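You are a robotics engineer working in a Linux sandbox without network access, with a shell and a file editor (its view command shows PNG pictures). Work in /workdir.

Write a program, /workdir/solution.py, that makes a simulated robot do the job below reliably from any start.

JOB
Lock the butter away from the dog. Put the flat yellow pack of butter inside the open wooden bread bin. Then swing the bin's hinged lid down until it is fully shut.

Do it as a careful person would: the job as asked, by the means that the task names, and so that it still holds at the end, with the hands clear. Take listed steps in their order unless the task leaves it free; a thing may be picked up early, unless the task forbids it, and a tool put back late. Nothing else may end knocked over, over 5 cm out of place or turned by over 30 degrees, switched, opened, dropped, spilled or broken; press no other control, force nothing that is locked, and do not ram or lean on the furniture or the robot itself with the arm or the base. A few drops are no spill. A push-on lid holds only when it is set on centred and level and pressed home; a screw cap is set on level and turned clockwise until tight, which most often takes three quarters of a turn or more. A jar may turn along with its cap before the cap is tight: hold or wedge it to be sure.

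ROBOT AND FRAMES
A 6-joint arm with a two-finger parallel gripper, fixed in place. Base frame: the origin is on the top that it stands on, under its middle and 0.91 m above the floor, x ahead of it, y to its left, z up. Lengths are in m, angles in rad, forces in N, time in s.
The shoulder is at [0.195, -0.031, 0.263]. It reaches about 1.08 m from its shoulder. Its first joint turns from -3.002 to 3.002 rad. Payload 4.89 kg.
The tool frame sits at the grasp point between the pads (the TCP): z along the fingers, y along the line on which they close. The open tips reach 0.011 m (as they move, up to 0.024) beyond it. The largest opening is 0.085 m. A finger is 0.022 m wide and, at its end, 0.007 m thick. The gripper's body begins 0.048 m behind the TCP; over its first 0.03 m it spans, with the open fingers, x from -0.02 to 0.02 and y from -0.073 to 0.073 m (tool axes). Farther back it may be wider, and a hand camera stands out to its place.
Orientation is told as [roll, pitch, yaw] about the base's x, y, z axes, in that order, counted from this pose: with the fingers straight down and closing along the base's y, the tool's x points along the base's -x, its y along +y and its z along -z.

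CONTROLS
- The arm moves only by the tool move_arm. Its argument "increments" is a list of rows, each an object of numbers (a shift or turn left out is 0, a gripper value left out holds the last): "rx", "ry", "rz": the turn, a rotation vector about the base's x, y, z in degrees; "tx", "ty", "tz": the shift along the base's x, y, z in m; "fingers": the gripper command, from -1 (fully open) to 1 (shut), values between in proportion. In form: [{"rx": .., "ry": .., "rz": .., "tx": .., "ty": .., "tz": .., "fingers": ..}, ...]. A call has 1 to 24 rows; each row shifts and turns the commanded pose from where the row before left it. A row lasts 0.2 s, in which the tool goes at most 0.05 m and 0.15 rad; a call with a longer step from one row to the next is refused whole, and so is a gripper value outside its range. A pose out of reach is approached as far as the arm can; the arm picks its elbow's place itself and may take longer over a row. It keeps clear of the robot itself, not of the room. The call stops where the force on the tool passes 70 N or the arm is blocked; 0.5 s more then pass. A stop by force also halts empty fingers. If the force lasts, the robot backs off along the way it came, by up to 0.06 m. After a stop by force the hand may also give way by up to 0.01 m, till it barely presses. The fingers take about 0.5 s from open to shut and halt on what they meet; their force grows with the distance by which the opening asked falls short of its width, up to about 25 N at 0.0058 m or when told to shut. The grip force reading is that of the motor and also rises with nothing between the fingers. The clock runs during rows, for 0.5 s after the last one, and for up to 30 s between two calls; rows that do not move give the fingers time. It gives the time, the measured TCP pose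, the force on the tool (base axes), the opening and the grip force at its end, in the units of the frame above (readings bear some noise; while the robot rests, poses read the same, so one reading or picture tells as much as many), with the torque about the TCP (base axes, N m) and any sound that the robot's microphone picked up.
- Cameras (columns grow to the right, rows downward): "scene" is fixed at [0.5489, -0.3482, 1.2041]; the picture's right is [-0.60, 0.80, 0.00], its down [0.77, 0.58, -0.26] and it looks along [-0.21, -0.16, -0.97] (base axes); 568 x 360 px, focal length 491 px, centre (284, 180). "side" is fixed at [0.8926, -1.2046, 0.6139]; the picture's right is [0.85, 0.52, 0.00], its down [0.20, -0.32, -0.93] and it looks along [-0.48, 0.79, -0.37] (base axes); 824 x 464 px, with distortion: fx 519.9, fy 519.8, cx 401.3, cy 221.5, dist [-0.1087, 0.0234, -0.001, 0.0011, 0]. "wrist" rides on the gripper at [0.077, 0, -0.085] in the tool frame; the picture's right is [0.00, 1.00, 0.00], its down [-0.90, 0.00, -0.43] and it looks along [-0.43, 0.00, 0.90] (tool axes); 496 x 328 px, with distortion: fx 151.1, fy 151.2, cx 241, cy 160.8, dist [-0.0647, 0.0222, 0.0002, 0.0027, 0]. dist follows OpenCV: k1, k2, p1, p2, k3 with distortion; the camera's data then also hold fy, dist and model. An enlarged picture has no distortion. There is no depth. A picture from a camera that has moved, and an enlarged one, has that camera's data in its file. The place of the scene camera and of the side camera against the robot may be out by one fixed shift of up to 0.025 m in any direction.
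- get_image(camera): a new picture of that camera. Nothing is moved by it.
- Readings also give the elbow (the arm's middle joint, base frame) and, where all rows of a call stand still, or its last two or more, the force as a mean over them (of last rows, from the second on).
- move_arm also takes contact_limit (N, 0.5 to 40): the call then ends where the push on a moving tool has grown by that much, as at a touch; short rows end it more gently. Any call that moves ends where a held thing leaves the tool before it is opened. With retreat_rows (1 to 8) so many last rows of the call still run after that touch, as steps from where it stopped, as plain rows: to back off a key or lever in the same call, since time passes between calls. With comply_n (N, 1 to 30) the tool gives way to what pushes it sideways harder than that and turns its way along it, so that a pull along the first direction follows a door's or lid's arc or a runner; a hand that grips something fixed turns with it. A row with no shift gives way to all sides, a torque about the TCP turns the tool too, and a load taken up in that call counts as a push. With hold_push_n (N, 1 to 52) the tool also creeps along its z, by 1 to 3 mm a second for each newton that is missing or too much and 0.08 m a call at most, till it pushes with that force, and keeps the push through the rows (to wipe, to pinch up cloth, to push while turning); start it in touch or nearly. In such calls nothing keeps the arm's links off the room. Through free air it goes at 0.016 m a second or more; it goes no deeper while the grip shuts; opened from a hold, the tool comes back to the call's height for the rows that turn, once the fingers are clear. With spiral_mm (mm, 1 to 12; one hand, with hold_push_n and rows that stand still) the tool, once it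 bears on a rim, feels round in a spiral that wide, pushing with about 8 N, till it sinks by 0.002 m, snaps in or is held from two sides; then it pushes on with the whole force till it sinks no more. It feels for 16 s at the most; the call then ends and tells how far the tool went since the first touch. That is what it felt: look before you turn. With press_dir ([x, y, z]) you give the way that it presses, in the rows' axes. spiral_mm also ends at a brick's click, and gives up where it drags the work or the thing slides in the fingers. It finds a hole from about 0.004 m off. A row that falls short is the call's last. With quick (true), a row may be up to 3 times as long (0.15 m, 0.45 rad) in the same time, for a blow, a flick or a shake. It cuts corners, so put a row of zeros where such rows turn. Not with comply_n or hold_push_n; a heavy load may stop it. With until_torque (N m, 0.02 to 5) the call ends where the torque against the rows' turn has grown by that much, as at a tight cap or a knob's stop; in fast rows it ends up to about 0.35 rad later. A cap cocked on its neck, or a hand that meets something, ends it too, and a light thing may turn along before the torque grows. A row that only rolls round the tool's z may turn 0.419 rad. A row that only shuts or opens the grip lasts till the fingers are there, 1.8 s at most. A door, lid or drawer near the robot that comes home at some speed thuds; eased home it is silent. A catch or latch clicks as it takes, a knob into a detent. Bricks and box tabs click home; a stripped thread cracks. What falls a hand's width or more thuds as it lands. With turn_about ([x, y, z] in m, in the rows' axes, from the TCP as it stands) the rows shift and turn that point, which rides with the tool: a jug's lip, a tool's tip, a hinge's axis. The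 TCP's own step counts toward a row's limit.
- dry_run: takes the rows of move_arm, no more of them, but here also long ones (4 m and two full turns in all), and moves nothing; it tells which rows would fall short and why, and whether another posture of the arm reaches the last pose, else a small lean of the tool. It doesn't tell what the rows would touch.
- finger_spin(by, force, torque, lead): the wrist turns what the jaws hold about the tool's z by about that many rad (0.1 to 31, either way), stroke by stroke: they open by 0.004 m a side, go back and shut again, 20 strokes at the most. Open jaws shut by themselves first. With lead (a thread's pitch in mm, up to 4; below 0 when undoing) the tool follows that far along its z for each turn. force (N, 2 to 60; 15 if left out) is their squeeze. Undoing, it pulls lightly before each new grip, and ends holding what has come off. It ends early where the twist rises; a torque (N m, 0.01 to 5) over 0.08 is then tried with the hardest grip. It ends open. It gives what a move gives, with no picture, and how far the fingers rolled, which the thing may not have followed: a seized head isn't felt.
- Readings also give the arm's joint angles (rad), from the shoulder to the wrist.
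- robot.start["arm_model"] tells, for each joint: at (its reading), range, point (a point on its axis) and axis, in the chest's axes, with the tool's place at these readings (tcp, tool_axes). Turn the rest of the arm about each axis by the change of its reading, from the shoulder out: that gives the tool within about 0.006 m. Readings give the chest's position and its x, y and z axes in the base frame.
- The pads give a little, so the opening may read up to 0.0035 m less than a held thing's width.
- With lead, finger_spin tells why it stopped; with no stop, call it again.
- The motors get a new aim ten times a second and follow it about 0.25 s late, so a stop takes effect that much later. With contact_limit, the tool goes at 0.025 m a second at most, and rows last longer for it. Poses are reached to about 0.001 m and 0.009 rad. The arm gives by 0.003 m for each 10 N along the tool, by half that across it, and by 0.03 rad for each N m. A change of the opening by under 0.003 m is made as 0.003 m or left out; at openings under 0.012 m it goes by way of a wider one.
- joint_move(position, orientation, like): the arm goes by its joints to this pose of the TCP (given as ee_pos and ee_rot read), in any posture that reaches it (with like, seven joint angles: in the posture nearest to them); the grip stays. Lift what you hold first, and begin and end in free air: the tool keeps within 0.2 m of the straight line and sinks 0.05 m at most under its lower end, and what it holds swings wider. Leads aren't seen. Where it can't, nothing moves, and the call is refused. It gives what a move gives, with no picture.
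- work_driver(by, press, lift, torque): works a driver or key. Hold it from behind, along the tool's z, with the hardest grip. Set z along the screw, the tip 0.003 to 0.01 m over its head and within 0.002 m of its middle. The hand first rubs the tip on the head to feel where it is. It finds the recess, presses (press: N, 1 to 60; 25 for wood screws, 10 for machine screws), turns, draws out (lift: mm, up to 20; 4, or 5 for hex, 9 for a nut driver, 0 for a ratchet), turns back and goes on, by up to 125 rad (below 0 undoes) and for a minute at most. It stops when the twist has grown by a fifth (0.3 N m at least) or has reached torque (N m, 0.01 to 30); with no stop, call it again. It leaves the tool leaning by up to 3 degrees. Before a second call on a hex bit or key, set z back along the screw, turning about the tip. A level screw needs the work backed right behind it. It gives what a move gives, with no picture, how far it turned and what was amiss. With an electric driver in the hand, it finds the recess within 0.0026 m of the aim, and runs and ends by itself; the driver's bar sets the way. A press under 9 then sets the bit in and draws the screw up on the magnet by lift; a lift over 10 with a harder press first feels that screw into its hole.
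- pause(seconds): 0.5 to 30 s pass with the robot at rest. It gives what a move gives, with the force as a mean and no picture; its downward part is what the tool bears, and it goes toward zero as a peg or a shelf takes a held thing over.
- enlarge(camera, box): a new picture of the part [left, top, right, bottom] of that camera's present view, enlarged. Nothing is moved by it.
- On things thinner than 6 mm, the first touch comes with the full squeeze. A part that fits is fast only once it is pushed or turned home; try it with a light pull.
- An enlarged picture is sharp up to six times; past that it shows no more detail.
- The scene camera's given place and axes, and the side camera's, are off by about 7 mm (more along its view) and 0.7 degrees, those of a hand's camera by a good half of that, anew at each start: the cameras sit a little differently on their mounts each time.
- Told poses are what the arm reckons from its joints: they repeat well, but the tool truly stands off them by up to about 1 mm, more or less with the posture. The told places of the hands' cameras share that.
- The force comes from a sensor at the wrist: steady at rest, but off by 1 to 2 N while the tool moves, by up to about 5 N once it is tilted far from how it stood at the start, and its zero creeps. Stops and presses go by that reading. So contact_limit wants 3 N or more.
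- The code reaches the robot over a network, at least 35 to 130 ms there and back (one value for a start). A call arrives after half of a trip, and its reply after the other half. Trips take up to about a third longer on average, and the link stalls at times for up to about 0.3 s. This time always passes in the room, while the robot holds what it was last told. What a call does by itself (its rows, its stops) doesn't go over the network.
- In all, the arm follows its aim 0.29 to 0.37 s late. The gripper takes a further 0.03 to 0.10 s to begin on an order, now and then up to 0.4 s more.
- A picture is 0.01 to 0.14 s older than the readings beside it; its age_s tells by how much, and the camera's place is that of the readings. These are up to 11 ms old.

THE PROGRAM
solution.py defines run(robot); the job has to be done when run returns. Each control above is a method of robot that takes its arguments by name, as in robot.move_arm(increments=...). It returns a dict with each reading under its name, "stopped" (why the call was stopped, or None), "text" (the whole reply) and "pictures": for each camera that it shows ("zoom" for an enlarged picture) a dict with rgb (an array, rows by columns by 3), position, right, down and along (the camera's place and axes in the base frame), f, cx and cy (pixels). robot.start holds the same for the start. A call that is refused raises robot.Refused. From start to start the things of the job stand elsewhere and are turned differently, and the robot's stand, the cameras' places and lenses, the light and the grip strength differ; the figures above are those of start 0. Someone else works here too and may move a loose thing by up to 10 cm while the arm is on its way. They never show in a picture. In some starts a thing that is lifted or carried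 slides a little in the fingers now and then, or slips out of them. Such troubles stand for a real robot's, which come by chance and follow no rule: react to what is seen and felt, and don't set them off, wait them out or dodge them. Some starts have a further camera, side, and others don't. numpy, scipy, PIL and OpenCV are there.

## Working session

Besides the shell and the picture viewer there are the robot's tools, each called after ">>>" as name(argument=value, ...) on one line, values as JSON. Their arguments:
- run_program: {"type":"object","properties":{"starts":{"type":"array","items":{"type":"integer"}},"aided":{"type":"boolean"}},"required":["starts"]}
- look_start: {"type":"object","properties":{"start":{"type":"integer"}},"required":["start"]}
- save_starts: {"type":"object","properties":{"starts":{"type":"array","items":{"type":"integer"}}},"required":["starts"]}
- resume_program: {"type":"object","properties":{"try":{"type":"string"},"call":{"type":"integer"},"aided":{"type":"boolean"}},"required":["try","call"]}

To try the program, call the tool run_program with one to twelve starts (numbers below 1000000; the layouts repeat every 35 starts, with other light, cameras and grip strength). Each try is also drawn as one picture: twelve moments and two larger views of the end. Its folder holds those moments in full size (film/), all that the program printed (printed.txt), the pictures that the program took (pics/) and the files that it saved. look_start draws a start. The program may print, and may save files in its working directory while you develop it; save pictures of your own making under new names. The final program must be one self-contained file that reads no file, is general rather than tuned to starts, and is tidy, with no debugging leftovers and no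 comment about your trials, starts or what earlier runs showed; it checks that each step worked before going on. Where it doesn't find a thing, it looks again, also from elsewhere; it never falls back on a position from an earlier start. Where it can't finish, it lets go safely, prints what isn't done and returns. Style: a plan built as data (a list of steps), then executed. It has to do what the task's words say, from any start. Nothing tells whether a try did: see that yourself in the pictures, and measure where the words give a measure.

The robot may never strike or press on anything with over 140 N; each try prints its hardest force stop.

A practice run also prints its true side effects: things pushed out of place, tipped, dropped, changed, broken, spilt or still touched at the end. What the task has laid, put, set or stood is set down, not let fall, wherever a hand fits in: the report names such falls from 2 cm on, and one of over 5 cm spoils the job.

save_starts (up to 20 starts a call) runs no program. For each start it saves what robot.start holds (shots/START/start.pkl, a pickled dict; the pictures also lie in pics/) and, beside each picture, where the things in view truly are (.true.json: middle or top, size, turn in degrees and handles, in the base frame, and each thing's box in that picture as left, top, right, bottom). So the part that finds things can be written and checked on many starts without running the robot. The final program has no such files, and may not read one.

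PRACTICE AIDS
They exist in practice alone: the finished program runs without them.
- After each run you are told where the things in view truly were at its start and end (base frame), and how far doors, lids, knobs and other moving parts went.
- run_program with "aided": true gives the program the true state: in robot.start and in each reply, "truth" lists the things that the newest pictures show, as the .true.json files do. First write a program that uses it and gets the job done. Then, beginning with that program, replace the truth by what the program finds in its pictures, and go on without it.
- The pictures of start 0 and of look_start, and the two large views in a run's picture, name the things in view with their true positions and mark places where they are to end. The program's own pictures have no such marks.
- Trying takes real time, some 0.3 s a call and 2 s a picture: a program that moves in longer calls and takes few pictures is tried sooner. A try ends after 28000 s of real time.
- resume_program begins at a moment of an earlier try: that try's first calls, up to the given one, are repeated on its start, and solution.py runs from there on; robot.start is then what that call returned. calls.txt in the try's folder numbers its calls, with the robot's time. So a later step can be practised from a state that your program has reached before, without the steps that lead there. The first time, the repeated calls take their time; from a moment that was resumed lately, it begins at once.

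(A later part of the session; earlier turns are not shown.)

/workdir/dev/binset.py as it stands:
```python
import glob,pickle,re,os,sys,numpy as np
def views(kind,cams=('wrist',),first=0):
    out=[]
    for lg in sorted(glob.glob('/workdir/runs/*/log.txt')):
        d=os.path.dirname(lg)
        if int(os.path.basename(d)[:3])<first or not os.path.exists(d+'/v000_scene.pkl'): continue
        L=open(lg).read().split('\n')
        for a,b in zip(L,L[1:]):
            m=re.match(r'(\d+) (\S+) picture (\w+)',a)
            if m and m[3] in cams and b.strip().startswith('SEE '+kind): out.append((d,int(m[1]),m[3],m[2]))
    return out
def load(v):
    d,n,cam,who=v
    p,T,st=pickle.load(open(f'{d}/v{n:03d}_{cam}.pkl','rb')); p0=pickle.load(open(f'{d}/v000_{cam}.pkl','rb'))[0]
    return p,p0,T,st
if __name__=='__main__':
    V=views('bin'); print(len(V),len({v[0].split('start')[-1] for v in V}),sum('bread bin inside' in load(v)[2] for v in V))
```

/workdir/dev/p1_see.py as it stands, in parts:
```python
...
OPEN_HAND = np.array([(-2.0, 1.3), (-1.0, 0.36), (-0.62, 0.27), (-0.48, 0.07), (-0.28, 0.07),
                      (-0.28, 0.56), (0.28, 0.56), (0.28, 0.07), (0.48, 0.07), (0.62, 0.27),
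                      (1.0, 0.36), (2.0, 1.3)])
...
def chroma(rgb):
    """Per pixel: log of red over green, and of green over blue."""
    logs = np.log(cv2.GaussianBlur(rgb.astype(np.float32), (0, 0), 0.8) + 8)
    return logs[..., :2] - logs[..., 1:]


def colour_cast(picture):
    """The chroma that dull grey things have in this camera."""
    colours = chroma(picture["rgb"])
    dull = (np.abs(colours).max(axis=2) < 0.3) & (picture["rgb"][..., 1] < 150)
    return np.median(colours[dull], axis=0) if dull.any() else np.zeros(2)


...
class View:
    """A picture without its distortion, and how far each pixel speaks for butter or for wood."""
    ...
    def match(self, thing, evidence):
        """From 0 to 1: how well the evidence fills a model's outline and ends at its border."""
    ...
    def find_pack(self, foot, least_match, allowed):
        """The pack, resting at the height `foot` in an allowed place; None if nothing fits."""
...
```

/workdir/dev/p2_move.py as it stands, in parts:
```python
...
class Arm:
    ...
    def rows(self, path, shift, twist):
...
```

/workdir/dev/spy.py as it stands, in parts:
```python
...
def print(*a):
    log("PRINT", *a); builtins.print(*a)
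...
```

>>> run_program(starts=[2000,2003,2004,2007,2010,2013,2015,2018,2022,2025,2027,2029], aided=false)

```text
start 2000: the program ran to its end; ended at 78 s after 71 calls; force stops 0; side effects: none; picture: runs/030_start2000/film.png
truly, at the start (base frame, m): salted butter box middle [0.223, -0.511, 0.023], turned -177.0 degrees; bread bin inside top [0.629, -0.643, 0.012], turned -45.0 degrees; bread bin lid middle [0.689, -0.584, 0.253], turned to 80.0 degrees (shut 0.0, open 88.0)
truly, at the end (base frame, m): salted butter box middle [0.194, -0.454, 0.023], turned 180.0 degrees; bread bin inside top [0.629, -0.643, 0.012], turned -45.0 degrees; bread bin lid middle [0.689, -0.584, 0.253], turned to 80.0 degrees (shut 0.0, open 88.0)
truly, parts that move: bread bin lid turns from 0 (shut) to 88 (open) degrees: 80 at the start, 80 to 80 on the way, 80 at the end; spray trigger turns from 0 (shut) to 22 (open) degrees: -0 at the start, -0 to -0 on the way, -0 at the end; soap plunger slides from 0 (shut) to 14 (open) mm: -0 at the start, -0 to -0 on the way, -0 at the end
Could not line up over the pack: the pack is no longer under the hand.
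Could not find the pack: the pack of butter is nowhere to be seen.
Could not find the pack: the pack of butter is nowhere to be seen.
Could not find the pack: the pack of butter is nowhere to be seen.
Not done: the butter is not in the bread bin, and the lid is not shut.

start 2003: the program ran to its end; ended at 120 s after 76 calls; force stops 0; side effects: none; picture: runs/030_start2003/film.png
truly, at the start (base frame, m): salted butter box middle [0.304, 0.153, 0.023], turned -110.0 degrees; bread bin inside top [0.608, 0.594, 0.012], turned 45.0 degrees; bread bin lid middle [0.548, 0.654, 0.253], turned to 80.0 degrees (shut 0.0, open 88.0); spray trigger middle [0.276, 0.615, 0.213], turned to -0.0 degrees (shut 0.0, open 22.0); lavender stalk middle [0.198, 0.697, 0.314], turned 44.0 degrees; red ribbon bow middle [0.185, 0.643, 0.235], turned 45.0 degrees; short lavender stalk middle [0.159, 0.718, 0.297], turned 45.0 degrees; black paint brush middle [0.166, 0.731, 0.301], turned 42.0 degrees; white brush pot middle [0.177, 0.714, 0.263], turned 45.0 degrees; succulent tray middle [0.289, 0.762, 0.239], turned 45.0 degrees; kitchen spray bottle middle [0.299, 0.638, 0.134], turned 45.0 degrees
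truly, at the end (base frame, m): salted butter box middle [0.597, 0.59, 0.047], turned -134.0 degrees; bread bin inside top [0.608, 0.594, 0.012], turned 45.0 degrees; bread bin lid middle [0.609, 0.593, 0.138], turned to -0.0 degrees (shut 0.0, open 88.0); spray trigger middle [0.276, 0.615, 0.213], turned to -0.0 degrees (shut 0.0, open 22.0); lavender stalk middle [0.198, 0.697, 0.314], turned 44.0 degrees; succulent tray middle [0.289, 0.762, 0.239], turned 45.0 degrees; red ribbon bow middle [0.185, 0.643, 0.235], turned 45.0 degrees; kitchen spray bottle middle [0.299, 0.638, 0.134], turned 45.0 degrees; bread bin middle [0.608, 0.594, 0.065], turned 45.0 degrees; slice of bread middle [0.556, 0.54, 0.019]; white brush pot middle [0.177, 0.714, 0.263], turned 45.0 degrees; plant food dropper bottle middle [0.318, 0.841, 0.265], turned 45.0 degrees; short lavender stalk middle [0.159, 0.718, 0.297], turned 45.0 degrees; black paint brush middle [0.166, 0.731, 0.301], turned 42.0 degrees; white ginger jar middle [0.201, 0.806, 0.293], turned 45.0 degrees; soap plunger middle [0.513, 0.859, 0.151], slid to -0.0 (shut 0.0, open 0.014)
truly, parts that move: bread bin lid turns from 0 (shut) to 88 (open) degrees: 80 at the start, -0 to 80 on the way, -0 at the end; spray trigger turns from 0 (shut) to 22 (open) degrees: -0 at the start, -0 to -0 on the way, -0 at the end; soap plunger slides from 0 (shut) to 14 (open) mm: -0 at the start, -0 to -0 on the way, -0 at the end
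Done: the butter is in the bread bin and the lid is shut.

start 2004: the program ran to its end; ended at 107 s after 71 calls; force stops 0; side effects: none; picture: runs/030_start2004/film.png
truly, at the start (base frame, m): salted butter box middle [0.255, -0.491, 0.023], turned 39.0 degrees; bread bin inside top [0.63, -0.573, 0.012], turned -45.0 degrees; bread bin lid middle [0.689, -0.513, 0.253], turned to 80.0 degrees (shut 0.0, open 88.0)
truly, at the end (base frame, m): salted butter box middle [0.616, -0.563, 0.047], turned -46.0 degrees; bread bin lid middle [0.628, -0.574, 0.138], turned to -0.0 degrees (shut 0.0, open 88.0); spray trigger middle [0.65, -0.24, 0.213], turned to -0.0 degrees (shut 0.0, open 22.0); lavender stalk middle [0.732, -0.162, 0.314], turned -46.0 degrees; succulent tray middle [0.798, -0.253, 0.239], turned -45.0 degrees; red ribbon bow middle [0.678, -0.149, 0.235], turned -45.0 degrees; kitchen spray bottle middle [0.674, -0.263, 0.134], turned -45.0 degrees; bread bin middle [0.63, -0.573, 0.065], turned -45.0 degrees; slice of bread middle [0.576, -0.52, 0.018]; white brush pot middle [0.75, -0.141, 0.263], turned -45.0 degrees; plant food dropper bottle middle [0.877, -0.282, 0.265], turned -45.0 degrees; short lavender stalk middle [0.753, -0.124, 0.297], turned -45.0 degrees; black paint brush middle [0.766, -0.13, 0.301], turned -48.0 degrees; white ginger jar middle [0.842, -0.165, 0.293], turned -45.0 degrees
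truly, parts that move: bread bin lid turns from 0 (shut) to 88 (open) degrees: 80 at the start, -0 to 80 on the way, -0 at the end; spray trigger turns from 0 (shut) to 22 (open) degrees: -0 at the start, -0 to -0 on the way, -0 at the end; left cupboard right door turns from 0 (shut) to 100 (open) degrees: 0 at the start, 0 to 0 on the way, 0 at the end; window top drawer slides from 0 (shut) to 420 (open) mm: 0 at the start, 0 to 0 on the way, 0 at the end; soap plunger slides from 0 (shut) to 14 (open) mm: -0 at the start, -0 to -0 on the way, -0 at the end; window second drawer slides from 0 (shut) to 420 (open) mm: 0 at the start, 0 to 0 on the way, 0 at the end
Could not carry the pack to the bin: stopped in row 12: the held thing left the tool.
Done: the butter is in the bread bin and the lid is shut.

start 2007: the program ran to its end; ended at 86 s after 42 calls; force stops 0; side effects: none; picture: runs/030_start2007/film.png
truly, at the start (base frame, m): salted butter box middle [0.421, -0.638, 0.023], turned 8.0 degrees; bread bin inside top [0.665, -0.608, 0.012], turned -45.0 degrees; bread bin lid middle [0.725, -0.548, 0.253], turned to 80.0 degrees (shut 0.0, open 88.0)
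truly, at the end (base frame, m): salted butter box middle [0.662, -0.599, 0.047], turned -45.0 degrees; bread bin lid middle [0.664, -0.609, 0.138], turned to -0.0 degrees (shut 0.0, open 88.0); spray trigger middle [0.686, -0.275, 0.213], turned to -0.0 degrees (shut 0.0, open 22.0); lavender stalk middle [0.768, -0.197, 0.314], turned -46.0 degrees; succulent tray middle [0.833, -0.288, 0.239], turned -45.0 degrees; red ribbon bow middle [0.714, -0.184, 0.235], turned -45.0 degrees; kitchen spray bottle middle [0.709, -0.299, 0.134], turned -45.0 degrees; bread bin middle [0.665, -0.608, 0.065], turned -45.0 degrees; slice of bread middle [0.611, -0.556, 0.019]; white brush pot middle [0.785, -0.176, 0.263], turned -45.0 degrees; plant food dropper bottle middle [0.912, -0.318, 0.265], turned -45.0 degrees; short lavender stalk middle [0.788, -0.159, 0.297], turned -45.0 degrees; black paint brush middle [0.802, -0.166, 0.301], turned -48.0 degrees; white ginger jar middle [0.877, -0.2, 0.293], turned -45.0 degrees; soap plunger middle [0.93, -0.513, 0.151], slid to -0.0 (shut 0.0, open 0.014)
truly, parts that move: bread bin lid turns from 0 (shut) to 88 (open) degrees: 80 at the start, -0 to 80 on the way, -0 at the end; spray trigger turns from 0 (shut) to 22 (open) degrees: -0 at the start, -0 to -0 on the way, -0 at the end; soap plunger slides from 0 (shut) to 14 (open) mm: -0 at the start, -0 to -0 on the way, -0 at the end; window top drawer slides from 0 (shut) to 420 (open) mm: 0 at the start, 0 to 0 on the way, 0 at the end; window second drawer slides from 0 (shut) to 420 (open) mm: 0 at the start, 0 to 0 on the way, 0 at the end
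Done: the butter is in the bread bin and the lid is shut.

start 2010: the program ran to its end; ended at 81 s after 43 calls; force stops 0; side effects: none; picture: runs/030_start2010/film.png
truly, at the start (base frame, m): salted butter box middle [0.332, -0.462, 0.023], turned 24.0 degrees; bread bin inside top [0.665, -0.679, 0.012], turned -45.0 degrees; bread bin lid middle [0.725, -0.619, 0.253], turned to 80.0 degrees (shut 0.0, open 88.0)
truly, at the end (base frame, m): salted butter box middle [0.659, -0.67, 0.047], turned -44.0 degrees; bread bin lid middle [0.664, -0.68, 0.138], turned to -0.0 degrees (shut 0.0, open 88.0); spray trigger middle [0.686, -0.346, 0.213], turned to -0.0 degrees (shut 0.0, open 22.0); lavender stalk middle [0.768, -0.268, 0.314], turned -46.0 degrees; succulent tray middle [0.833, -0.359, 0.239], turned -45.0 degrees; red ribbon bow middle [0.714, -0.255, 0.235], turned -45.0 degrees; kitchen spray bottle middle [0.709, -0.37, 0.134], turned -45.0 degrees; bread bin middle [0.665, -0.679, 0.065], turned -45.0 degrees; slice of bread middle [0.611, -0.626, 0.019]; white brush pot middle [0.785, -0.247, 0.263], turned -45.0 degrees; plant food dropper bottle middle [0.912, -0.389, 0.265], turned -45.0 degrees; short lavender stalk middle [0.788, -0.23, 0.297], turned -45.0 degrees; black paint brush middle [0.802, -0.236, 0.301], turned -48.0 degrees; white ginger jar middle [0.877, -0.271, 0.293], turned -45.0 degrees
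truly, parts that move: bread bin lid turns from 0 (shut) to 88 (open) degrees: 80 at the start, -0 to 80 on the way, -0 at the end; spray trigger turns from 0 (shut) to 22 (open) degrees: -0 at the start, -0 to -0 on the way, -0 at the end; left cupboard right door turns from 0 (shut) to 100 (open) degrees: 0 at the start, 0 to 0 on the way, 0 at the end; soap plunger slides from 0 (shut) to 14 (open) mm: -0 at the start, -0 to -0 on the way, -0 at the end; window top drawer slides from 0 (shut) to 420 (open) mm: 0 at the start, 0 to 0 on the way, 0 at the end
Done: the butter is in the bread bin and the lid is shut.

start 2013: the program ran to its end; ended at 77 s after 42 calls; force stops 0; side effects: none; picture: runs/030_start2013/film.png
truly, at the start (base frame, m): salted butter box middle [0.41, -0.388, 0.023], turned 132.0 degrees; bread bin inside top [0.665, -0.679, 0.012], turned -45.0 degrees; bread bin lid middle [0.725, -0.619, 0.253], turned to 80.0 degrees (shut 0.0, open 88.0)
truly, at the end (base frame, m): salted butter box middle [0.656, -0.671, 0.047], turned 135.0 degrees; bread bin lid middle [0.664, -0.68, 0.138], turned to -0.0 degrees (shut 0.0, open 88.0); spray trigger middle [0.686, -0.346, 0.213], turned to -0.0 degrees (shut 0.0, open 22.0); lavender stalk middle [0.768, -0.268, 0.314], turned -46.0 degrees; succulent tray middle [0.833, -0.359, 0.239], turned -45.0 degrees; red ribbon bow middle [0.714, -0.255, 0.235], turned -45.0 degrees; kitchen spray bottle middle [0.709, -0.37, 0.134], turned -45.0 degrees; bread bin middle [0.665, -0.679, 0.065], turned -45.0 degrees; slice of bread middle [0.611, -0.626, 0.019]; white brush pot middle [0.785, -0.247, 0.263], turned -45.0 degrees; plant food dropper bottle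 middle [0.912, -0.389, 0.265], turned -45.0 degrees; short lavender stalk middle [0.788, -0.23, 0.297], turned -45.0 degrees; black paint brush middle [0.802, -0.236, 0.301], turned -48.0 degrees; white ginger jar middle [0.877, -0.271, 0.293], turned -45.0 degrees; soap plunger middle [0.93, -0.583, 0.151], slid to -0.0 (shut 0.0, open 0.014)
truly, parts that move: bread bin lid turns from 0 (shut) to 88 (open) degrees: 80 at the start, -0 to 80 on the way, -0 at the end; spray trigger turns from 0 (shut) to 22 (open) degrees: -0 at the start, -0 to -0 on the way, -0 at the end; extractor wall switch turns from -9 (shut) to 9 (open) degrees: -9 at the start, -9 to -9 on the way, -9 at the end; soap plunger slides from 0 (shut) to 14 (open) mm: -0 at the start, -0 to -0 on the way, -0 at the end
Done: the butter is in the bread bin and the lid is shut.

start 2015: the program ran to its end; ended at 83 s after 45 calls; force stops 0; side effects: none; picture: runs/030_start2015/film.png
truly, at the start (base frame, m): salted butter box middle [0.388, -0.028, 0.023], turned -173.0 degrees; bread bin inside top [0.95, 0.04, 0.012], turned 0.0 degrees; bread bin lid middle [0.95, 0.125, 0.253], turned to 80.0 degrees (shut 0.0, open 88.0); lavender stalk middle [0.732, 0.403, 0.314], turned -1.0 degrees; short lavender stalk middle [0.72, 0.445, 0.297], turned 0.0 degrees; red ribbon bow middle [0.685, 0.374, 0.235], turned 0.0 degrees; black paint brush middle [0.734, 0.449, 0.301], turned -3.0 degrees; extractor wall switch middle [0.271, 0.381, 0.174], turned to -9.0 degrees (shut -9.0, open 9.0); spray trigger middle [0.73, 0.29, 0.213], turned to -0.0 degrees (shut 0.0, open 22.0)
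truly, at the end (base frame, m): salted butter box middle [0.941, 0.046, 0.047], turned -180.0 degrees; bread bin inside top [0.95, 0.04, 0.012], turned 0.0 degrees; bread bin lid middle [0.95, 0.038, 0.138], turned to -0.0 degrees (shut 0.0, open 88.0); spray trigger middle [0.73, 0.29, 0.213], turned to -0.0 degrees (shut 0.0, open 22.0); lavender stalk middle [0.732, 0.403, 0.314], turned -1.0 degrees; succulent tray middle [0.843, 0.385, 0.239], turned 0.0 degrees; red ribbon bow middle [0.685, 0.374, 0.235], turned 0.0 degrees; kitchen spray bottle middle [0.763, 0.29, 0.134], turned 0.0 degrees; bread bin middle [0.95, 0.04, 0.065], turned 0.0 degrees; slice of bread middle [0.875, 0.039, 0.019]; white brush pot middle [0.73, 0.43, 0.263], turned 0.0 degrees; plant food dropper bottle middle [0.92, 0.42, 0.265], turned 0.0 degrees; short lavender stalk middle [0.72, 0.445, 0.297], turned 0.0 degrees; black paint brush middle [0.734, 0.449, 0.301], turned -3.0 degrees; white ginger jar middle [0.812, 0.478, 0.293], turned 0.0 degrees
truly, parts that move: bread bin lid turns from 0 (shut) to 88 (open) degrees: 80 at the start, -0 to 80 on the way, -0 at the end; extractor wall switch turns from -9 (shut) to 9 (open) degrees: -9 at the start, -9 to -9 on the way, -9 at the end; spray trigger turns from 0 (shut) to 22 (open) degrees: -0 at the start, -0 to -0 on the way, -0 at the end; soap plunger slides from 0 (shut) to 14 (open) mm: -0 at the start, -0 to -0 on the way, -0 at the end
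Done: the butter is in the bread bin and the lid is shut.

start 2018: the program ran to its end; ended at 87 s after 49 calls; force stops 0; side effects: none; picture: runs/030_start2018/film.png
truly, at the start (base frame, m): salted butter box middle [0.207, -0.421, 0.023], turned 168.0 degrees; bread bin inside top [0.629, -0.643, 0.012], turned -45.0 degrees; bread bin lid middle [0.689, -0.584, 0.253], turned to 80.0 degrees (shut 0.0, open 88.0)
truly, at the end (base frame, m): salted butter box middle [0.621, -0.632, 0.047], turned 136.0 degrees; bread bin lid middle [0.628, -0.645, 0.138], turned to -0.0 degrees (shut 0.0, open 88.0); spray trigger middle [0.65, -0.311, 0.213], turned to -0.0 degrees (shut 0.0, open 22.0); lavender stalk middle [0.732, -0.233, 0.314], turned -46.0 degrees; succulent tray middle [0.798, -0.324, 0.239], turned -45.0 degrees; red ribbon bow middle [0.678, -0.22, 0.235], turned -45.0 degrees; kitchen spray bottle middle [0.674, -0.334, 0.134], turned -45.0 degrees; bread bin middle [0.629, -0.643, 0.065], turned -45.0 degrees; slice of bread middle [0.576, -0.591, 0.019]; white brush pot middle [0.75, -0.212, 0.263], turned -45.0 degrees; plant food dropper bottle middle [0.877, -0.354, 0.265], turned -45.0 degrees; short lavender stalk middle [0.753, -0.195, 0.297], turned -45.0 degrees; black paint brush middle [0.766, -0.201, 0.301], turned -48.0 degrees; white ginger jar middle [0.841, -0.236, 0.293], turned -45.0 degrees
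truly, parts that move: bread bin lid turns from 0 (shut) to 88 (open) degrees: 80 at the start, -0 to 80 on the way, -0 at the end; soap plunger slides from 0 (shut) to 14 (open) mm: -0 at the start, -0 to -0 on the way, -0 at the end; spray trigger turns from 0 (shut) to 22 (open) degrees: -0 at the start, -0 to -0 on the way, -0 at the end; window top drawer slides from 0 (shut) to 420 (open) mm: 0 at the start, 0 to 0 on the way, 0 at the end; window second drawer slides from 0 (shut) to 420 (open) mm: 0 at the start, 0 to 0 on the way, 0 at the end
Done: the butter is in the bread bin and the lid is shut.

start 2022: the program ran to its end; ended at 99 s after 61 calls; force stops 0; side effects: none; picture: runs/030_start2022/film.png
truly, at the start (base frame, m): salted butter box middle [0.377, -0.258, 0.023], turned 117.0 degrees; bread bin inside top [0.665, -0.608, 0.012], turned -45.0 degrees; bread bin lid middle [0.725, -0.548, 0.253], turned to 80.0 degrees (shut 0.0, open 88.0); lavender stalk middle [0.768, -0.197, 0.314], turned -46.0 degrees; red ribbon bow middle [0.714, -0.184, 0.235], turned -45.0 degrees; spray trigger middle [0.686, -0.275, 0.213], turned to -0.0 degrees (shut 0.0, open 22.0); short lavender stalk middle [0.788, -0.159, 0.297], turned -45.0 degrees; black paint brush middle [0.802, -0.166, 0.301], turned -48.0 degrees; white brush pot middle [0.785, -0.176, 0.263], turned -45.0 degrees
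truly, at the end (base frame, m): salted butter box middle [0.654, -0.603, 0.047], turned 135.0 degrees; bread bin inside top [0.665, -0.608, 0.012], turned -45.0 degrees; bread bin lid middle [0.664, -0.609, 0.138], turned to -0.0 degrees (shut 0.0, open 88.0); spray trigger middle [0.686, -0.275, 0.213], turned to -0.0 degrees (shut 0.0, open 22.0); lavender stalk middle [0.768, -0.197, 0.314], turned -46.0 degrees; succulent tray middle [0.833, -0.288, 0.239], turned -45.0 degrees; red ribbon bow middle [0.714, -0.184, 0.235], turned -45.0 degrees; kitchen spray bottle middle [0.709, -0.299, 0.134], turned -45.0 degrees; bread bin middle [0.665, -0.608, 0.065], turned -45.0 degrees; slice of bread middle [0.611, -0.556, 0.018]; white brush pot middle [0.785, -0.176, 0.263], turned -45.0 degrees; plant food dropper bottle middle [0.912, -0.318, 0.265], turned -45.0 degrees; short lavender stalk middle [0.788, -0.159, 0.297], turned -45.0 degrees; black paint brush middle [0.802, -0.166, 0.301], turned -48.0 degrees; white ginger jar middle [0.877, -0.2, 0.293], turned -45.0 degrees
truly, parts that move: bread bin lid turns from 0 (shut) to 88 (open) degrees: 80 at the start, -0 to 80 on the way, -0 at the end; spray trigger turns from 0 (shut) to 22 (open) degrees: -0 at the start, -0 to -0 on the way, -0 at the end; extractor wall switch turns from -9 (shut) to 9 (open) degrees: -9 at the start, -9 to -9 on the way, -9 at the end; soap plunger slides from 0 (shut) to 14 (open) mm: -0 at the start, -0 to -0 on the way, -0 at the end
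Could not lift the pack: stopped in row 4: the held thing left the tool.
Done: the butter is in the bread bin and the lid is shut.

start 2025: the program ran to its end; ended at 85 s after 46 calls; force stops 0; side effects: none; picture: runs/030_start2025/film.png
truly, at the start (base frame, m): salted butter box middle [0.298, -0.481, 0.023], turned -141.0 degrees; bread bin inside top [0.665, -0.679, 0.012], turned -45.0 degrees; bread bin lid middle [0.725, -0.619, 0.253], turned to 80.0 degrees (shut 0.0, open 88.0); lavender stalk middle [0.768, -0.268, 0.314], turned -46.0 degrees
truly, at the end (base frame, m): salted butter box middle [0.661, -0.67, 0.047], turned 135.0 degrees; bread bin inside top [0.665, -0.679, 0.012], turned -45.0 degrees; bread bin lid middle [0.664, -0.68, 0.138], turned to -0.0 degrees (shut 0.0, open 88.0); spray trigger middle [0.686, -0.346, 0.213], turned to -0.0 degrees (shut 0.0, open 22.0); lavender stalk middle [0.768, -0.268, 0.314], turned -46.0 degrees; succulent tray middle [0.833, -0.359, 0.239], turned -45.0 degrees; red ribbon bow middle [0.714, -0.255, 0.235], turned -45.0 degrees; kitchen spray bottle middle [0.709, -0.37, 0.134], turned -45.0 degrees; bread bin middle [0.665, -0.679, 0.065], turned -45.0 degrees; slice of bread middle [0.611, -0.626, 0.019]; white brush pot middle [0.785, -0.247, 0.263], turned -45.0 degrees; plant food dropper bottle middle [0.912, -0.389, 0.265], turned -45.0 degrees; short lavender stalk middle [0.788, -0.23, 0.297], turned -45.0 degrees; black paint brush middle [0.802, -0.236, 0.301], turned -48.0 degrees; white ginger jar middle [0.877, -0.271, 0.293], turned -45.0 degrees; soap plunger middle [0.93, -0.583, 0.151], slid to -0.0 (shut 0.0, open 0.014)
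truly, parts that move: bread bin lid turns from 0 (shut) to 88 (open) degrees: 80 at the start, -0 to 80 on the way, -0 at the end; spray trigger turns from 0 (shut) to 22 (open) degrees: -0 at the start, -0 to -0 on the way, -0 at the end; soap plunger slides from 0 (shut) to 14 (open) mm: -0 at the start, -0 to -0 on the way, -0 at the end
Done: the butter is in the bread bin and the lid is shut.

start 2027: the program ran to its end; ended at 83 s after 48 calls; force stops 0; side effects: none; picture: runs/030_start2027/film.png
truly, at the start (base frame, m): salted butter box middle [0.267, -0.504, 0.023], turned 172.0 degrees; bread bin inside top [0.594, -0.608, 0.012], turned -45.0 degrees; bread bin lid middle [0.654, -0.548, 0.253], turned to 80.0 degrees (shut 0.0, open 88.0)
truly, at the end (base frame, m): salted butter box middle [0.587, -0.597, 0.047], turned 135.0 degrees; bread bin inside top [0.594, -0.608, 0.012], turned -45.0 degrees; bread bin lid middle [0.593, -0.609, 0.138], turned to -0.0 degrees (shut 0.0, open 88.0); spray trigger middle [0.615, -0.275, 0.213], turned to -0.0 degrees (shut 0.0, open 22.0); lavender stalk middle [0.697, -0.197, 0.314], turned -46.0 degrees; succulent tray middle [0.762, -0.288, 0.239], turned -45.0 degrees; red ribbon bow middle [0.643, -0.184, 0.235], turned -45.0 degrees; kitchen spray bottle middle [0.639, -0.299, 0.134], turned -45.0 degrees; bread bin middle [0.594, -0.608, 0.065], turned -45.0 degrees; slice of bread middle [0.541, -0.556, 0.019]; white brush pot middle [0.714, -0.176, 0.263], turned -45.0 degrees; plant food dropper bottle middle [0.842, -0.318, 0.265], turned -45.0 degrees; short lavender stalk middle [0.718, -0.159, 0.297], turned -45.0 degrees; black paint brush middle [0.731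, -0.166, 0.301], turned -48.0 degrees; white ginger jar middle [0.806, -0.2, 0.293], turned -45.0 degrees
truly, parts that move: bread bin lid turns from 0 (shut) to 88 (open) degrees: 80 at the start, -0 to 80 on the way, -0 at the end; spray trigger turns from 0 (shut) to 22 (open) degrees: -0 at the start, -0 to -0 on the way, -0 at the end; soap plunger slides from 0 (shut) to 14 (open) mm: -0 at the start, -0 to -0 on the way, -0 at the end
Done: the butter is in the bread bin and the lid is shut.

start 2029: the program ran to its end; ended at 114 s after 72 calls; force stops 0; side effects: none; picture: runs/030_start2029/film.png
truly, at the start (base frame, m): salted butter box middle [0.281, 0.153, 0.023], turned -53.0 degrees; bread bin inside top [0.644, 0.629, 0.012], turned 45.0 degrees; bread bin lid middle [0.584, 0.689, 0.253], turned to 80.0 degrees (shut 0.0, open 88.0); spray trigger middle [0.311, 0.65, 0.213], turned to -0.0 degrees (shut 0.0, open 22.0); lavender stalk middle [0.233, 0.732, 0.314], turned 44.0 degrees
truly, at the end (base frame, m): salted butter box middle [0.635, 0.617, 0.047], turned -134.0 degrees; bread bin lid middle [0.645, 0.628, 0.138], turned to -0.0 degrees (shut 0.0, open 88.0); spray trigger middle [0.311, 0.65, 0.213], turned to -0.0 degrees (shut 0.0, open 22.0); lavender stalk middle [0.233, 0.732, 0.314], turned 44.0 degrees; succulent tray middle [0.324, 0.798, 0.239], turned 45.0 degrees; red ribbon bow middle [0.22, 0.678, 0.235], turned 45.0 degrees; kitchen spray bottle middle [0.335, 0.674, 0.134], turned 45.0 degrees; bread bin middle [0.644, 0.629, 0.065], turned 45.0 degrees; slice of bread middle [0.591, 0.576, 0.019]; white brush pot middle [0.212, 0.749, 0.263], turned 45.0 degrees; plant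 food dropper bottle middle [0.354, 0.877, 0.265], turned 45.0 degrees; short lavender stalk middle [0.195, 0.753, 0.297], turned 45.0 degrees; black paint brush middle [0.202, 0.766, 0.301], turned 42.0 degrees; white ginger jar middle [0.236, 0.841, 0.293], turned 45.0 degrees
truly, parts that move: bread bin lid turns from 0 (shut) to 88 (open) degrees: 80 at the start, -0 to 80 on the way, -0 at the end; spray trigger turns from 0 (shut) to 22 (open) degrees: -0 at the start, -0 to -0 on the way, -0 at the end; extractor wall switch turns from -9 (shut) to 9 (open) degrees: -9 at the start, -9 to -9 on the way, -9 at the end; soap plunger slides from 0 (shut) to 14 (open) mm: -0 at the start, -0 to -0 on the way, -0 at the end; window top drawer slides from 0 (shut) to 420 (open) mm: 0 at the start, 0 to 0 on the way, 0 at the end; window second drawer slides from 0 (shut) to 420 (open) mm: 0 at the start, 0 to 0 on the way, 0 at the end
Done: the butter is in the bread bin and the lid is shut.
```

```bash
cd /workdir/runs/030_start2000; ls . pics | head -80; cut -c1-150 calls.txt | head -40; cat ../../dev/sheet.py; cat ../../dev/ev.py
```

```text
.:
calls.txt
film
film.png
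pics
printed.txt
solution.py

pics:
000_scene.json
000_scene.png
000_side.json
000_side.png
000_wrist.json
000_wrist.png
001_scene.json
001_scene.png
003_wrist.json
003_wrist.png
004_scene.json
004_scene.png
005_side.json
005_side.png
007_wrist.json
007_wrist.png
011_wrist.json
011_wrist.png
014_wrist.json
014_wrist.png
018_wrist.json
018_wrist.png
025_wrist.json
025_wrist.png
026_scene.json
026_scene.png
027_side.json
027_side.png
029_wrist.json
029_wrist.png
032_wrist.json
032_wrist.png
034_wrist.json
034_wrist.png
036_wrist.json
036_wrist.png
039_wrist.json
039_wrist.png
045_wrist.json
045_wrist.png
046_scene.json
046_scene.png
047_side.json
047_side.png
049_wrist.json
049_wrist.png
052_wrist.json
052_wrist.png
054_wrist.json
054_wrist.png
056_wrist.json
056_wrist.png
059_wrist.json
059_wrist.png
065_wrist.json
065_wrist.png
066_scene.json
066_scene.png
067_side.json
067_side.png
069_wrist.json
069_wrist.png
072_wrist.json
072_wrist.png
074_wrist.json
074_wrist.png
076_wrist.json
076_wrist.png
079_wrist.json
079_wrist.png
1 0.1 s get_image
2 3.4 s move_arm
3 3.5 s get_image
4 3.7 s get_image
5 3.8 s get_image
6 6.6 s move_arm
7 6.7 s get_image
8 6.8 s dry_run
9 9.2 s move_arm
10 9.3 s get_image
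11 9.4 s dry_run
12 12.4 s move_arm
13 12.4 s get_image
14 12.6 s dry_run
15 15.8 s move_arm
16 15.8 s get_image
17 16.9 s pause
18 18.3 s move_arm
19 19.4 s move_arm
20 20.8 s move_arm
21 24.2 s move_arm
22 24.2 s get_image
23 24.4 s get_image
24 24.5 s get_image
25 27.4 s move_arm
26 27.4 s get_image
27 30.1 s move_arm
28 30.1 s get_image
29 32.1 s move_arm
30 32.2 s get_image
31 34.0 s move_arm
32 34.1 s get_image
33 36.7 s move_arm
34 36.8 s get_image
35 37.8 s pause
36 39.2 s move_arm
37 40.5 s move_arm
38 42.9 s move_arm
39 43.0 s get_image
40 43.2 s get_image
import sys,glob,pickle,cv2,numpy as np
d=sys.argv[1]; ims=[]
fs=sorted(glob.glob(d+'/v*.pkl')); 
if len(sys.argv)>2: fs=[f for f in fs if int(f.split('/')[-1][1:4]) in map(int,sys.argv[2:])]
for f in fs:
    if 'v000_s' in f and len(sys.argv)==2: continue
    im=cv2.resize(pickle.load(open(f,'rb'))[0]['rgb'][:,:,::-1].copy(),(372,246),interpolation=cv2.INTER_AREA); cv2.putText(im,f.split('/')[-1][1:4],(4,18),0,0.6,(0,0,255),2); ims.append(im)
c=min(4,len(ims)); ims+=[ims[0]*0]*(-len(ims)%c)
cv2.imwrite('/workdir/view/a.png',np.vstack([np.hstack(ims[i:i+c]) for i in range(0,len(ims),c)]))
import sys,pickle,cv2,numpy as np
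sys.path.insert(0,'/workdir/dev')
from p1_see import *
rows=[]
for f in sys.argv[1:]:
    p,T,st=pickle.load(open(f,'rb')); d=f.rsplit('/',1)[0]; cam=f.split('_')[-1][:-4]
    p0=pickle.load(open(f'{d}/v000_{cam}.pkl','rb'))[0]; cast=colour_cast(p0)
    v=View(p,cast,OPEN_HAND if cam=='wrist' else None); print(f,'cast',cast,'now',colour_cast(p))
    g=lambda e:cv2.cvtColor(np.uint8(127+127*e),cv2.COLOR_GRAY2BGR)
    rows.append(np.hstack([cv2.resize(i,(496,328)) for i in (p0['rgb'][:,:,::-1].copy(),p['rgb'][:,:,::-1].copy(),g(v.wood))]))
cv2.imwrite('/workdir/view/a.png',np.vstack(rows))
```

View /workdir/runs/030_start2000/film.png

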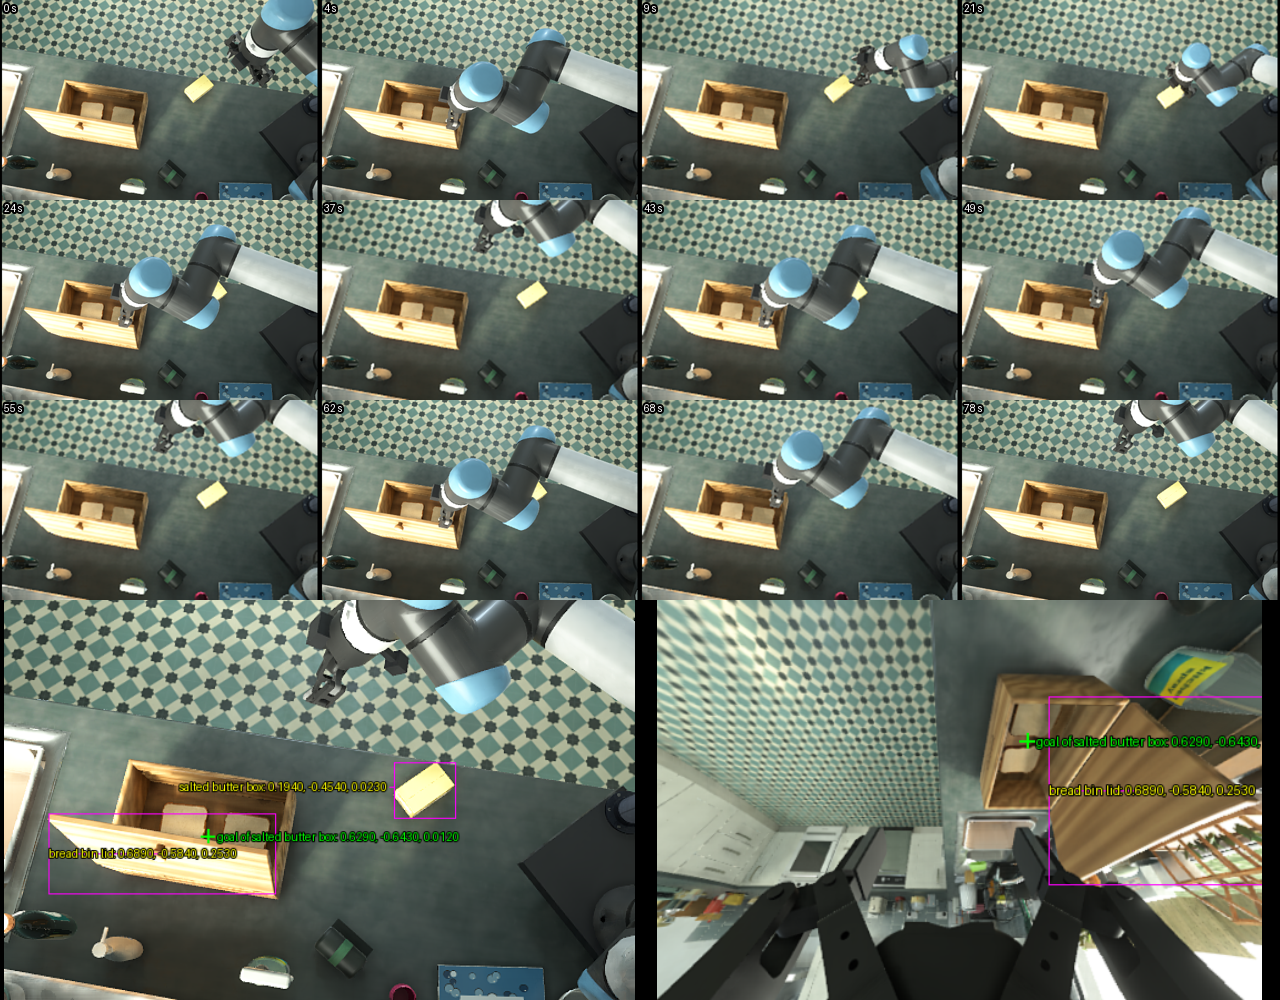

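```bash
cd /workdir; cat runs/030_start2000/pics/018_wrist.json | head -c 700; echo; cat > dev/pv.py <<'E'
import sys,json,cv2,numpy as np
sys.path.insert(0,'/workdir/dev')
from p1_see import *
def load(f):
    p=json.load(open(f+'.json')); p['rgb']=cv2.imread(f+'.png')[:,:,::-1].copy(); return p
if __name__=='__main__':
    d=sys.argv[1]; rows=[]
    for n in sys.argv[2:]:
        cam=n.split('_')[1]; cast=colour_cast(load(f'{d}/pics/000_{cam}')); p=load(f'{d}/pics/{n}')
        v=View(p,cast,OPEN_HAND if cam=='wrist' else None)
        m=v.find_pack(0.0,0.0,lambda q:True)
        print(n,'cast',cast.round(2),'now',colour_cast(p).round(2),m, m and round(v.match(m,v.butter),2))
        g=lambda e:cv2.cvtColor(np.uint8(127+127*e),cv2.COLOR_GRAY2BGR)
        rows.append(np.hstack([cv2.resize(i,(372,246),interpolation=cv2.INTER_AREA) for i in (p['rgb'][:,:,::-1].copy(),g(v.butter))]))
    rows+=[rows[0]*0]*(len(rows)%2)
    cv2.imwrite('/workdir/view/a.png',np.vstack([np.hstack(rows[i:i+2]) for i in range(0,len(rows),2)]))
E
python3 dev/pv.py runs/030_start2000 007_wrist 011_wrist 014_wrist 018_wrist 029_wrist 034_wrist 036_wrist 000_scene
```

```text
{"position": [0.1194, -0.4575, 0.1788], "right": [0.0134, 0.9999, 0.001], "down": [0.9006, -0.0125, 0.4344], "along": [0.4344, -0.005, -0.9007], "f": 151.1, "cx": 241.0, "cy": 160.8, "fy": 151.2, "dist": [-0.0647, 0.0222, 0.0002, 0.0027, 0], "model": "radial", "age_s": 0.046}
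007_wrist cast [-0.1   0.05] now [-0.11  0.06] Pack(x=np.float64(0.19126993336216808), y=np.float64(-0.5120485116852622), yaw=np.float64(2.1585330646480805), size=(0.065, 0.045, 0.11), foot=0.0) 0.62
011_wrist cast [-0.1   0.05] now [-0.08  0.1 ] Pack(x=np.float64(0.8766123207681508), y=np.float64(-0.32749871338141257), yaw=np.float64(0.14246745139342584), size=(0.11, 0.065, 0.045), foot=0.0) 0.8
014_wrist cast [-0.1   0.05] now [-0.08  0.11] Pack(x=np.float64(0.1958998078849872), y=np.float64(-0.45925436627172883), yaw=np.float64(-0.012520907445979624), size=(0.11, 0.065, 0.045), foot=0.0) 0.56
018_wrist cast [-0.1   0.05] now [-0.13  0.06] None None
029_wrist cast [-0.1   0.05] now [-0.11  0.06] Pack(x=np.float64(0.1668244191803114), y=np.float64(-0.4523328952848962), yaw=np.float64(1.6144398310018333), size=(0.065, 0.045, 0.11), foot=0.0) 0.55
034_wrist cast [-0.1   0.05] now [-0.1   0.07] Pack(x=np.float64(0.19391324334392368), y=np.float64(-0.4622780115042771), yaw=np.float64(-0.09588724853004309), size=(0.065, 0.045, 0.11), foot=0.0) 0.47
036_wrist cast [-0.1   0.05] now [-0.12  0.05] Pack(x=np.float64(0.19067705583536762), y=np.float64(-0.44644744774744743), yaw=np.float64(0.32037021414059064), size=(0.065, 0.045, 0.11), foot=0.0) 0.36
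000_scene cast [-0.1   0.09] now [-0.1   0.09] Pack(x=np.float64(0.19949853780491345), y=np.float64(-0.49527376962326186), yaw=np.float64(1.7753409223492618), size=(0.065, 0.045, 0.11), foot=0.0) 0.59
```

View /workdir/view/a.png

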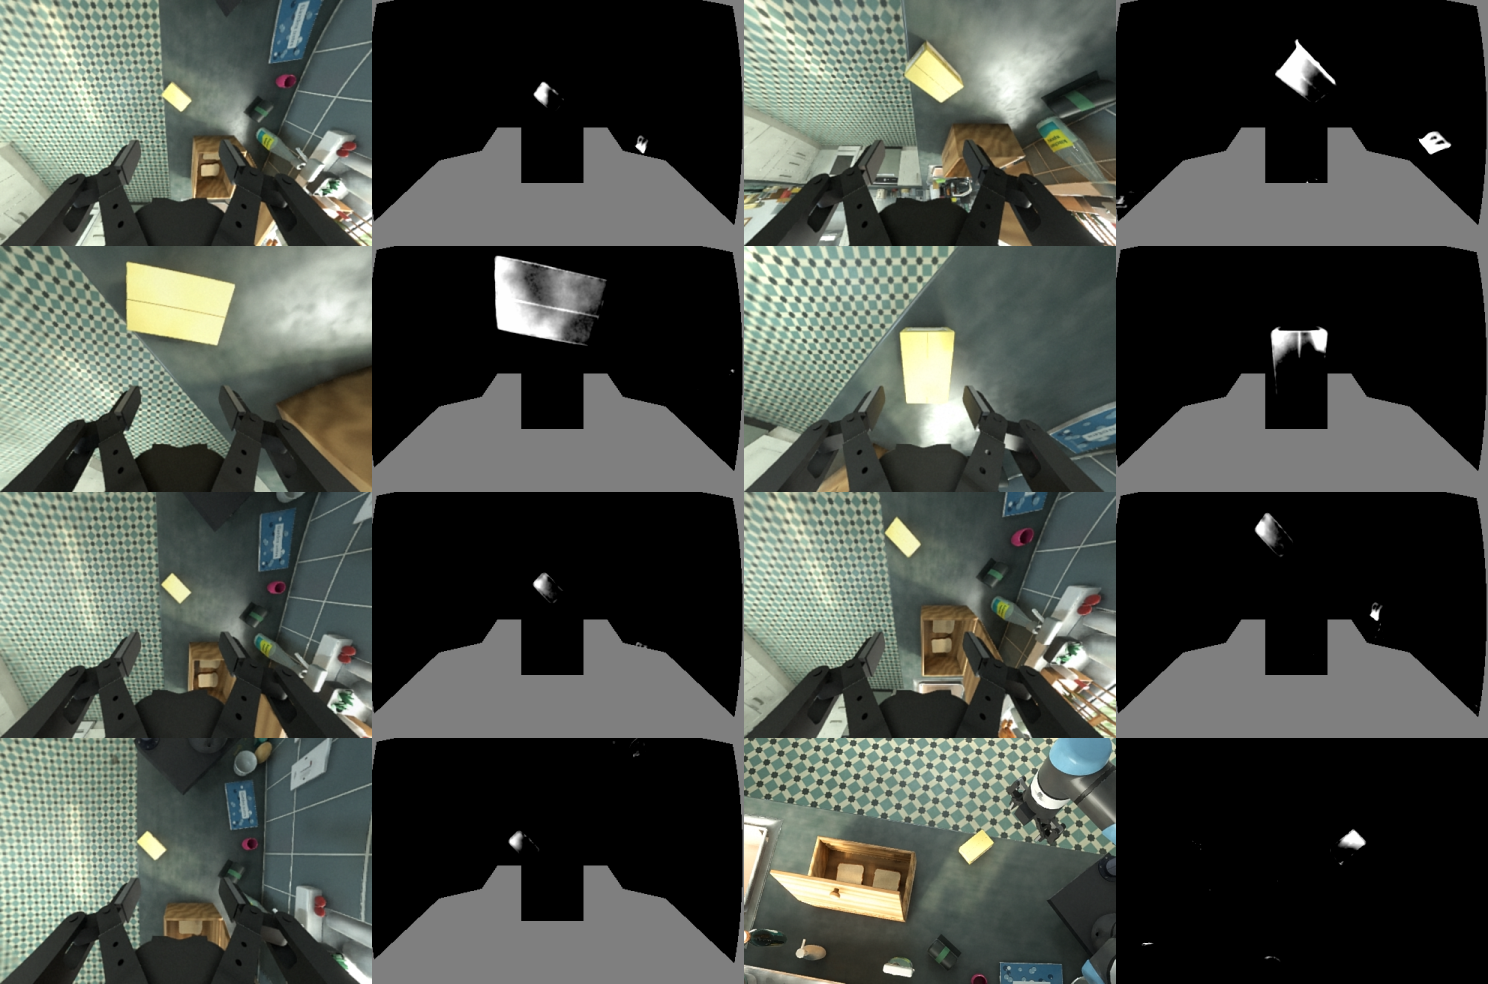

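```bash
cd /workdir; python3 - <<'E'
import sys; sys.path.insert(0,'dev')
from pv import *
d='runs/030_start2000'
def row(n,pts):
    cam=n.split('_')[1]; cast=colour_cast(load(f'{d}/pics/000_{cam}')); p=load(f'{d}/pics/{n}'); c=chroma(p['rgb'])-cast
    print(n,'p99.5',np.percentile(p['rgb'].reshape(-1,3),99.5,axis=0))
    for name,x,y in pts: print('  ',name,p['rgb'][y,x],'red %.2f yellow %.2f'%tuple(c[y,x]))
k=496/372
row('018_wrist',[('pack',int(183*k),int(y*k)) for y in (88,100,115,130,145,153)]+[('pack',int(200*k),int(145*k)),('glare',int(205*k),int(170*k)),('glare',int(215*k),int(175*k))])
row('029_wrist',[('pack',int(x*k),int(y*k)) for x,y in ((170,90),(176,96),(183,103))])
row('036_wrist',[('pack',int(x*k),int(y*k)) for x,y in ((146,101),(152,107),(158,113))]+[('floor',int(78*k),int(y*k)) for y in range(80,100,2)])
row('000_scene',[('pack',int(x*568/372),int(y*360/246)) for x,y in ((238,101),(232,108),(224,116))]+[('lid',int(x*568/372),int(y*360/246)) for x,y in ((60,145),(120,160),(140,168))]+[('bread',int(x*568/372),int(y*360/246)) for x,y in ((107,137),(143,140))]+[('floor',x,40) for x in range(200,240,4)])
E
ls shots | wc -l; ls shots | tr '\n' ' '; ls runs/*/v*.pkl | wc -l; cat dev/evalbin.py; cat dev/common.py
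```

```text
018_wrist p99.5 [255. 255. 254.]
   pack [237 231 147] red 0.11 yellow 0.34
   pack [252 252 167] red 0.10 yellow 0.32
   pack [255 255 213] red 0.10 yellow 0.13
   pack [255 255 228] red 0.10 yellow 0.06
   pack [255 255 214] red 0.10 yellow 0.11
   pack [254 255 200] red 0.10 yellow 0.16
   pack [255 255 226] red 0.10 yellow 0.07
   glare [255 255 254] red 0.10 yellow -0.05
   glare [255 255 253] red 0.10 yellow -0.04
029_wrist p99.5 [243. 244. 222.]
   pack [238 235 158] red 0.11 yellow 0.32
   pack [241 242 181] red 0.10 yellow 0.23
   pack [243 244 188] red 0.10 yellow 0.20
036_wrist p99.5 [254. 255. 228.]
   pack [255 255 177] red 0.10 yellow 0.30
   pack [254 253 197] red 0.10 yellow 0.19
   pack [255 255 208] red 0.10 yellow 0.15
   floor [239 243 206] red 0.08 yellow 0.10
   floor [226 233 200] red 0.07 yellow 0.09
   floor [195 208 181] red 0.04 yellow 0.08
   floor [239 244 213] red 0.07 yellow 0.08
   floor [238 243 211] red 0.08 yellow 0.09
   floor [174 189 165] red 0.03 yellow 0.08
   floor [216 225 196] red 0.06 yellow 0.08
   floor [249 252 219] red 0.08 yellow 0.08
   floor [207 218 190] red 0.05 yellow 0.08
   floor [230 238 209] red 0.06 yellow 0.08
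000_scene p99.5 [255. 255. 247.]
   pack [251 238 143] red 0.15 yellow 0.40
   pack [255 255 180] red 0.10 yellow 0.25
   pack [255 255 196] red 0.10 yellow 0.16
   lid [255 255 225] red 0.10 yellow 0.04
   lid [254 249 206] red 0.12 yellow 0.09
   lid [255 254 216] red 0.11 yellow 0.07
   bread [225 190 134] red 0.26 yellow 0.25
   bread [150 130  92] red 0.23 yellow 0.23
   floor [204 207 177] red 0.08 yellow 0.06
   floor [197 207 182] red 0.04 yellow 0.04
   floor [121 148 134] red -0.08 yellow 0.01
   floor [116 150 138] red -0.14 yellow -0.01
   floor [161 178 157] red 0.00 yellow 0.03
   floor [205 211 179] red 0.08 yellow 0.06
   floor [206 212 182] red 0.07 yellow 0.05
   floor [122 147 131] red -0.05 yellow 0.01
   floor [130 154 137] red -0.04 yellow 0.02
   floor [212 219 192] red 0.06 yellow 0.04
100
0 1 10 11 12 13 14 15 16 17 18 19 2 20 21 22 23 24 25 26 27 28 29 3 30 31 32 33 34 35 36 37 38 39 4 40 41 42 43 44 45 46 47 48 49 5 50 51 52 53 54 55 56 57 58 59 6 60 61 62 63 64 65 66 67 68 69 7 70 71 72 73 74 75 76 77 78 79 8 80 81 82 83 84 85 86 87 88 89 9 90 91 92 93 94 95 96 97 98 99 1307
import sys,time,numpy as np,cv2
from multiprocessing import Pool
from p1_see import *
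from binset import *
import common
def err(m,T,view):
    t=T['bread bin inside']; c=t.get('top',t.get('centre')); lid=np.radians(T['bread bin lid']['now']); tb=Bin(c[0],c[1],np.radians(t['yaw']),lid)
    if m is None: return [999,999,99,99,0]
    e=tb.local(np.array([m.x,m.y,0]))*1e3
    return [e[0],e[1],np.degrees(wrap(m.yaw-tb.yaw)),np.degrees(m.lid-lid),view.match(m,view.wood)]
def one(v):
    cv2.setNumThreads(1)
    p,p0,T,st=load(v); view=View(p,colour_cast(p0)-float(sys.argv[2]),OPEN_HAND)
    t=T['bread bin inside']; c=t.get('top',t.get('centre'))
    rng=np.random.default_rng(v[1]+len(v[0])); g=Bin(c[0]+rng.uniform(-.025,.025),c[1]+rng.uniform(-.025,.025),np.radians(t['yaw'])+rng.uniform(-.04,.04))
    return (v[0][-11:],v[1]),('open' if T['bread bin lid']['now']>30 else 'shut')+('B' if g.local(np.array(st['ee_pos']))[1]-g.local(np.array(c))[1]>-0.025 else 'A'),err(view.find_bin(g,0),T,view)
def shot(a):
    cv2.setNumThreads(1)
    s,T=common.load(a[0])
    if a[1] not in s['pictures'] or 'bread bin lid' not in T or 'bread bin inside' not in T: return None
    p=s['pictures'][a[1]]; view=View(p,colour_cast(p)); return a,a[1],err(view.find_bin(None,0),T,view)
if __name__=='__main__':
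    if sys.argv[1] in('scene','side'): R=[r for r in Pool(2).map(shot,[(i,sys.argv[1]) for i in common.ids()]) if r]; lim=[45,45,5,15]
    else: R=Pool(2).map(one,[v for v in views('bin') if int(v[0].split('/')[-1][:3])>=int(sys.argv[1])]); lim=[11,10,2,6]
    np.set_printoptions(precision=1,suppress=True,linewidth=200)
    for k in sorted({r[1] for r in R}):
        A=np.array([r[2] for r in R if r[1]==k and (np.abs(r[2][:4])<lim).all()])
        print(k,len(A),'mean',A[:,:4].mean(0),'sd',A[:,:4].std(0),'max',np.abs(A[:,:4]).max(0),'match',np.percentile(A[:,4],[0,5,50]).round(2).tolist())
    for r in R:
        if (np.abs(r[2][:4])>=lim).any() and r[1]!='openA': print('  ',r[0],r[1],np.array(r[2][:4]),round(r[2][4],2))
import pickle, json, glob, os, numpy as np
def load(i):
    s=pickle.load(open(f'/workdir/shots/{i}/start.pkl','rb'))
    T={}
    for f in glob.glob(f'/workdir/shots/{i}/pics/*.true.json'):
        for t in json.load(open(f))['things']:
            T.setdefault(t['name'],t)
    return s,T
def ids(): return sorted(int(x) for x in os.listdir('/workdir/shots'))
import cv2
from scipy.spatial.transform import Rotation as Rot
def Rz(a): return Rot.from_rotvec([0,0,a]).as_matrix()
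def proj(p,X):
    X=np.atleast_2d(X)-p['position']; x=X@p['right']; y=X@p['down']; z=X@p['along']; x=x/z;y=y/z
    if 'dist' in p:
        k1,k2,p1,p2,k3=p['dist']; r=x*x+y*y; g=1+k1*r+k2*r*r+k3*r**3
        x,y=x*g+2*p1*x*y+p2*(r+2*x*x), y*g+p1*(r+2*y*y)+2*p2*x*y
    return np.c_[p['f']*x+p['cx'],p.get('fy',p['f'])*y+p['cy']]
def draw(im,p,segs,k,col=(0,255,0)):
    for a,b in segs:
        P=np.linspace(a,b,12)
        if ((P-p['position'])@p['along']).min()<0.02: continue
        q=proj(p,P); cv2.polylines(im,[np.int32((q*k-0.5)*16)],False,col,1,cv2.LINE_AA,4)
def boxsegs(lo,hi):
    import itertools
    C=[np.array(c) for c in itertools.product(*zip(lo,hi))]
    return [(a,b) for i,a in enumerate(C) for b in C[i+1:] if (a!=b).sum()==1]
```

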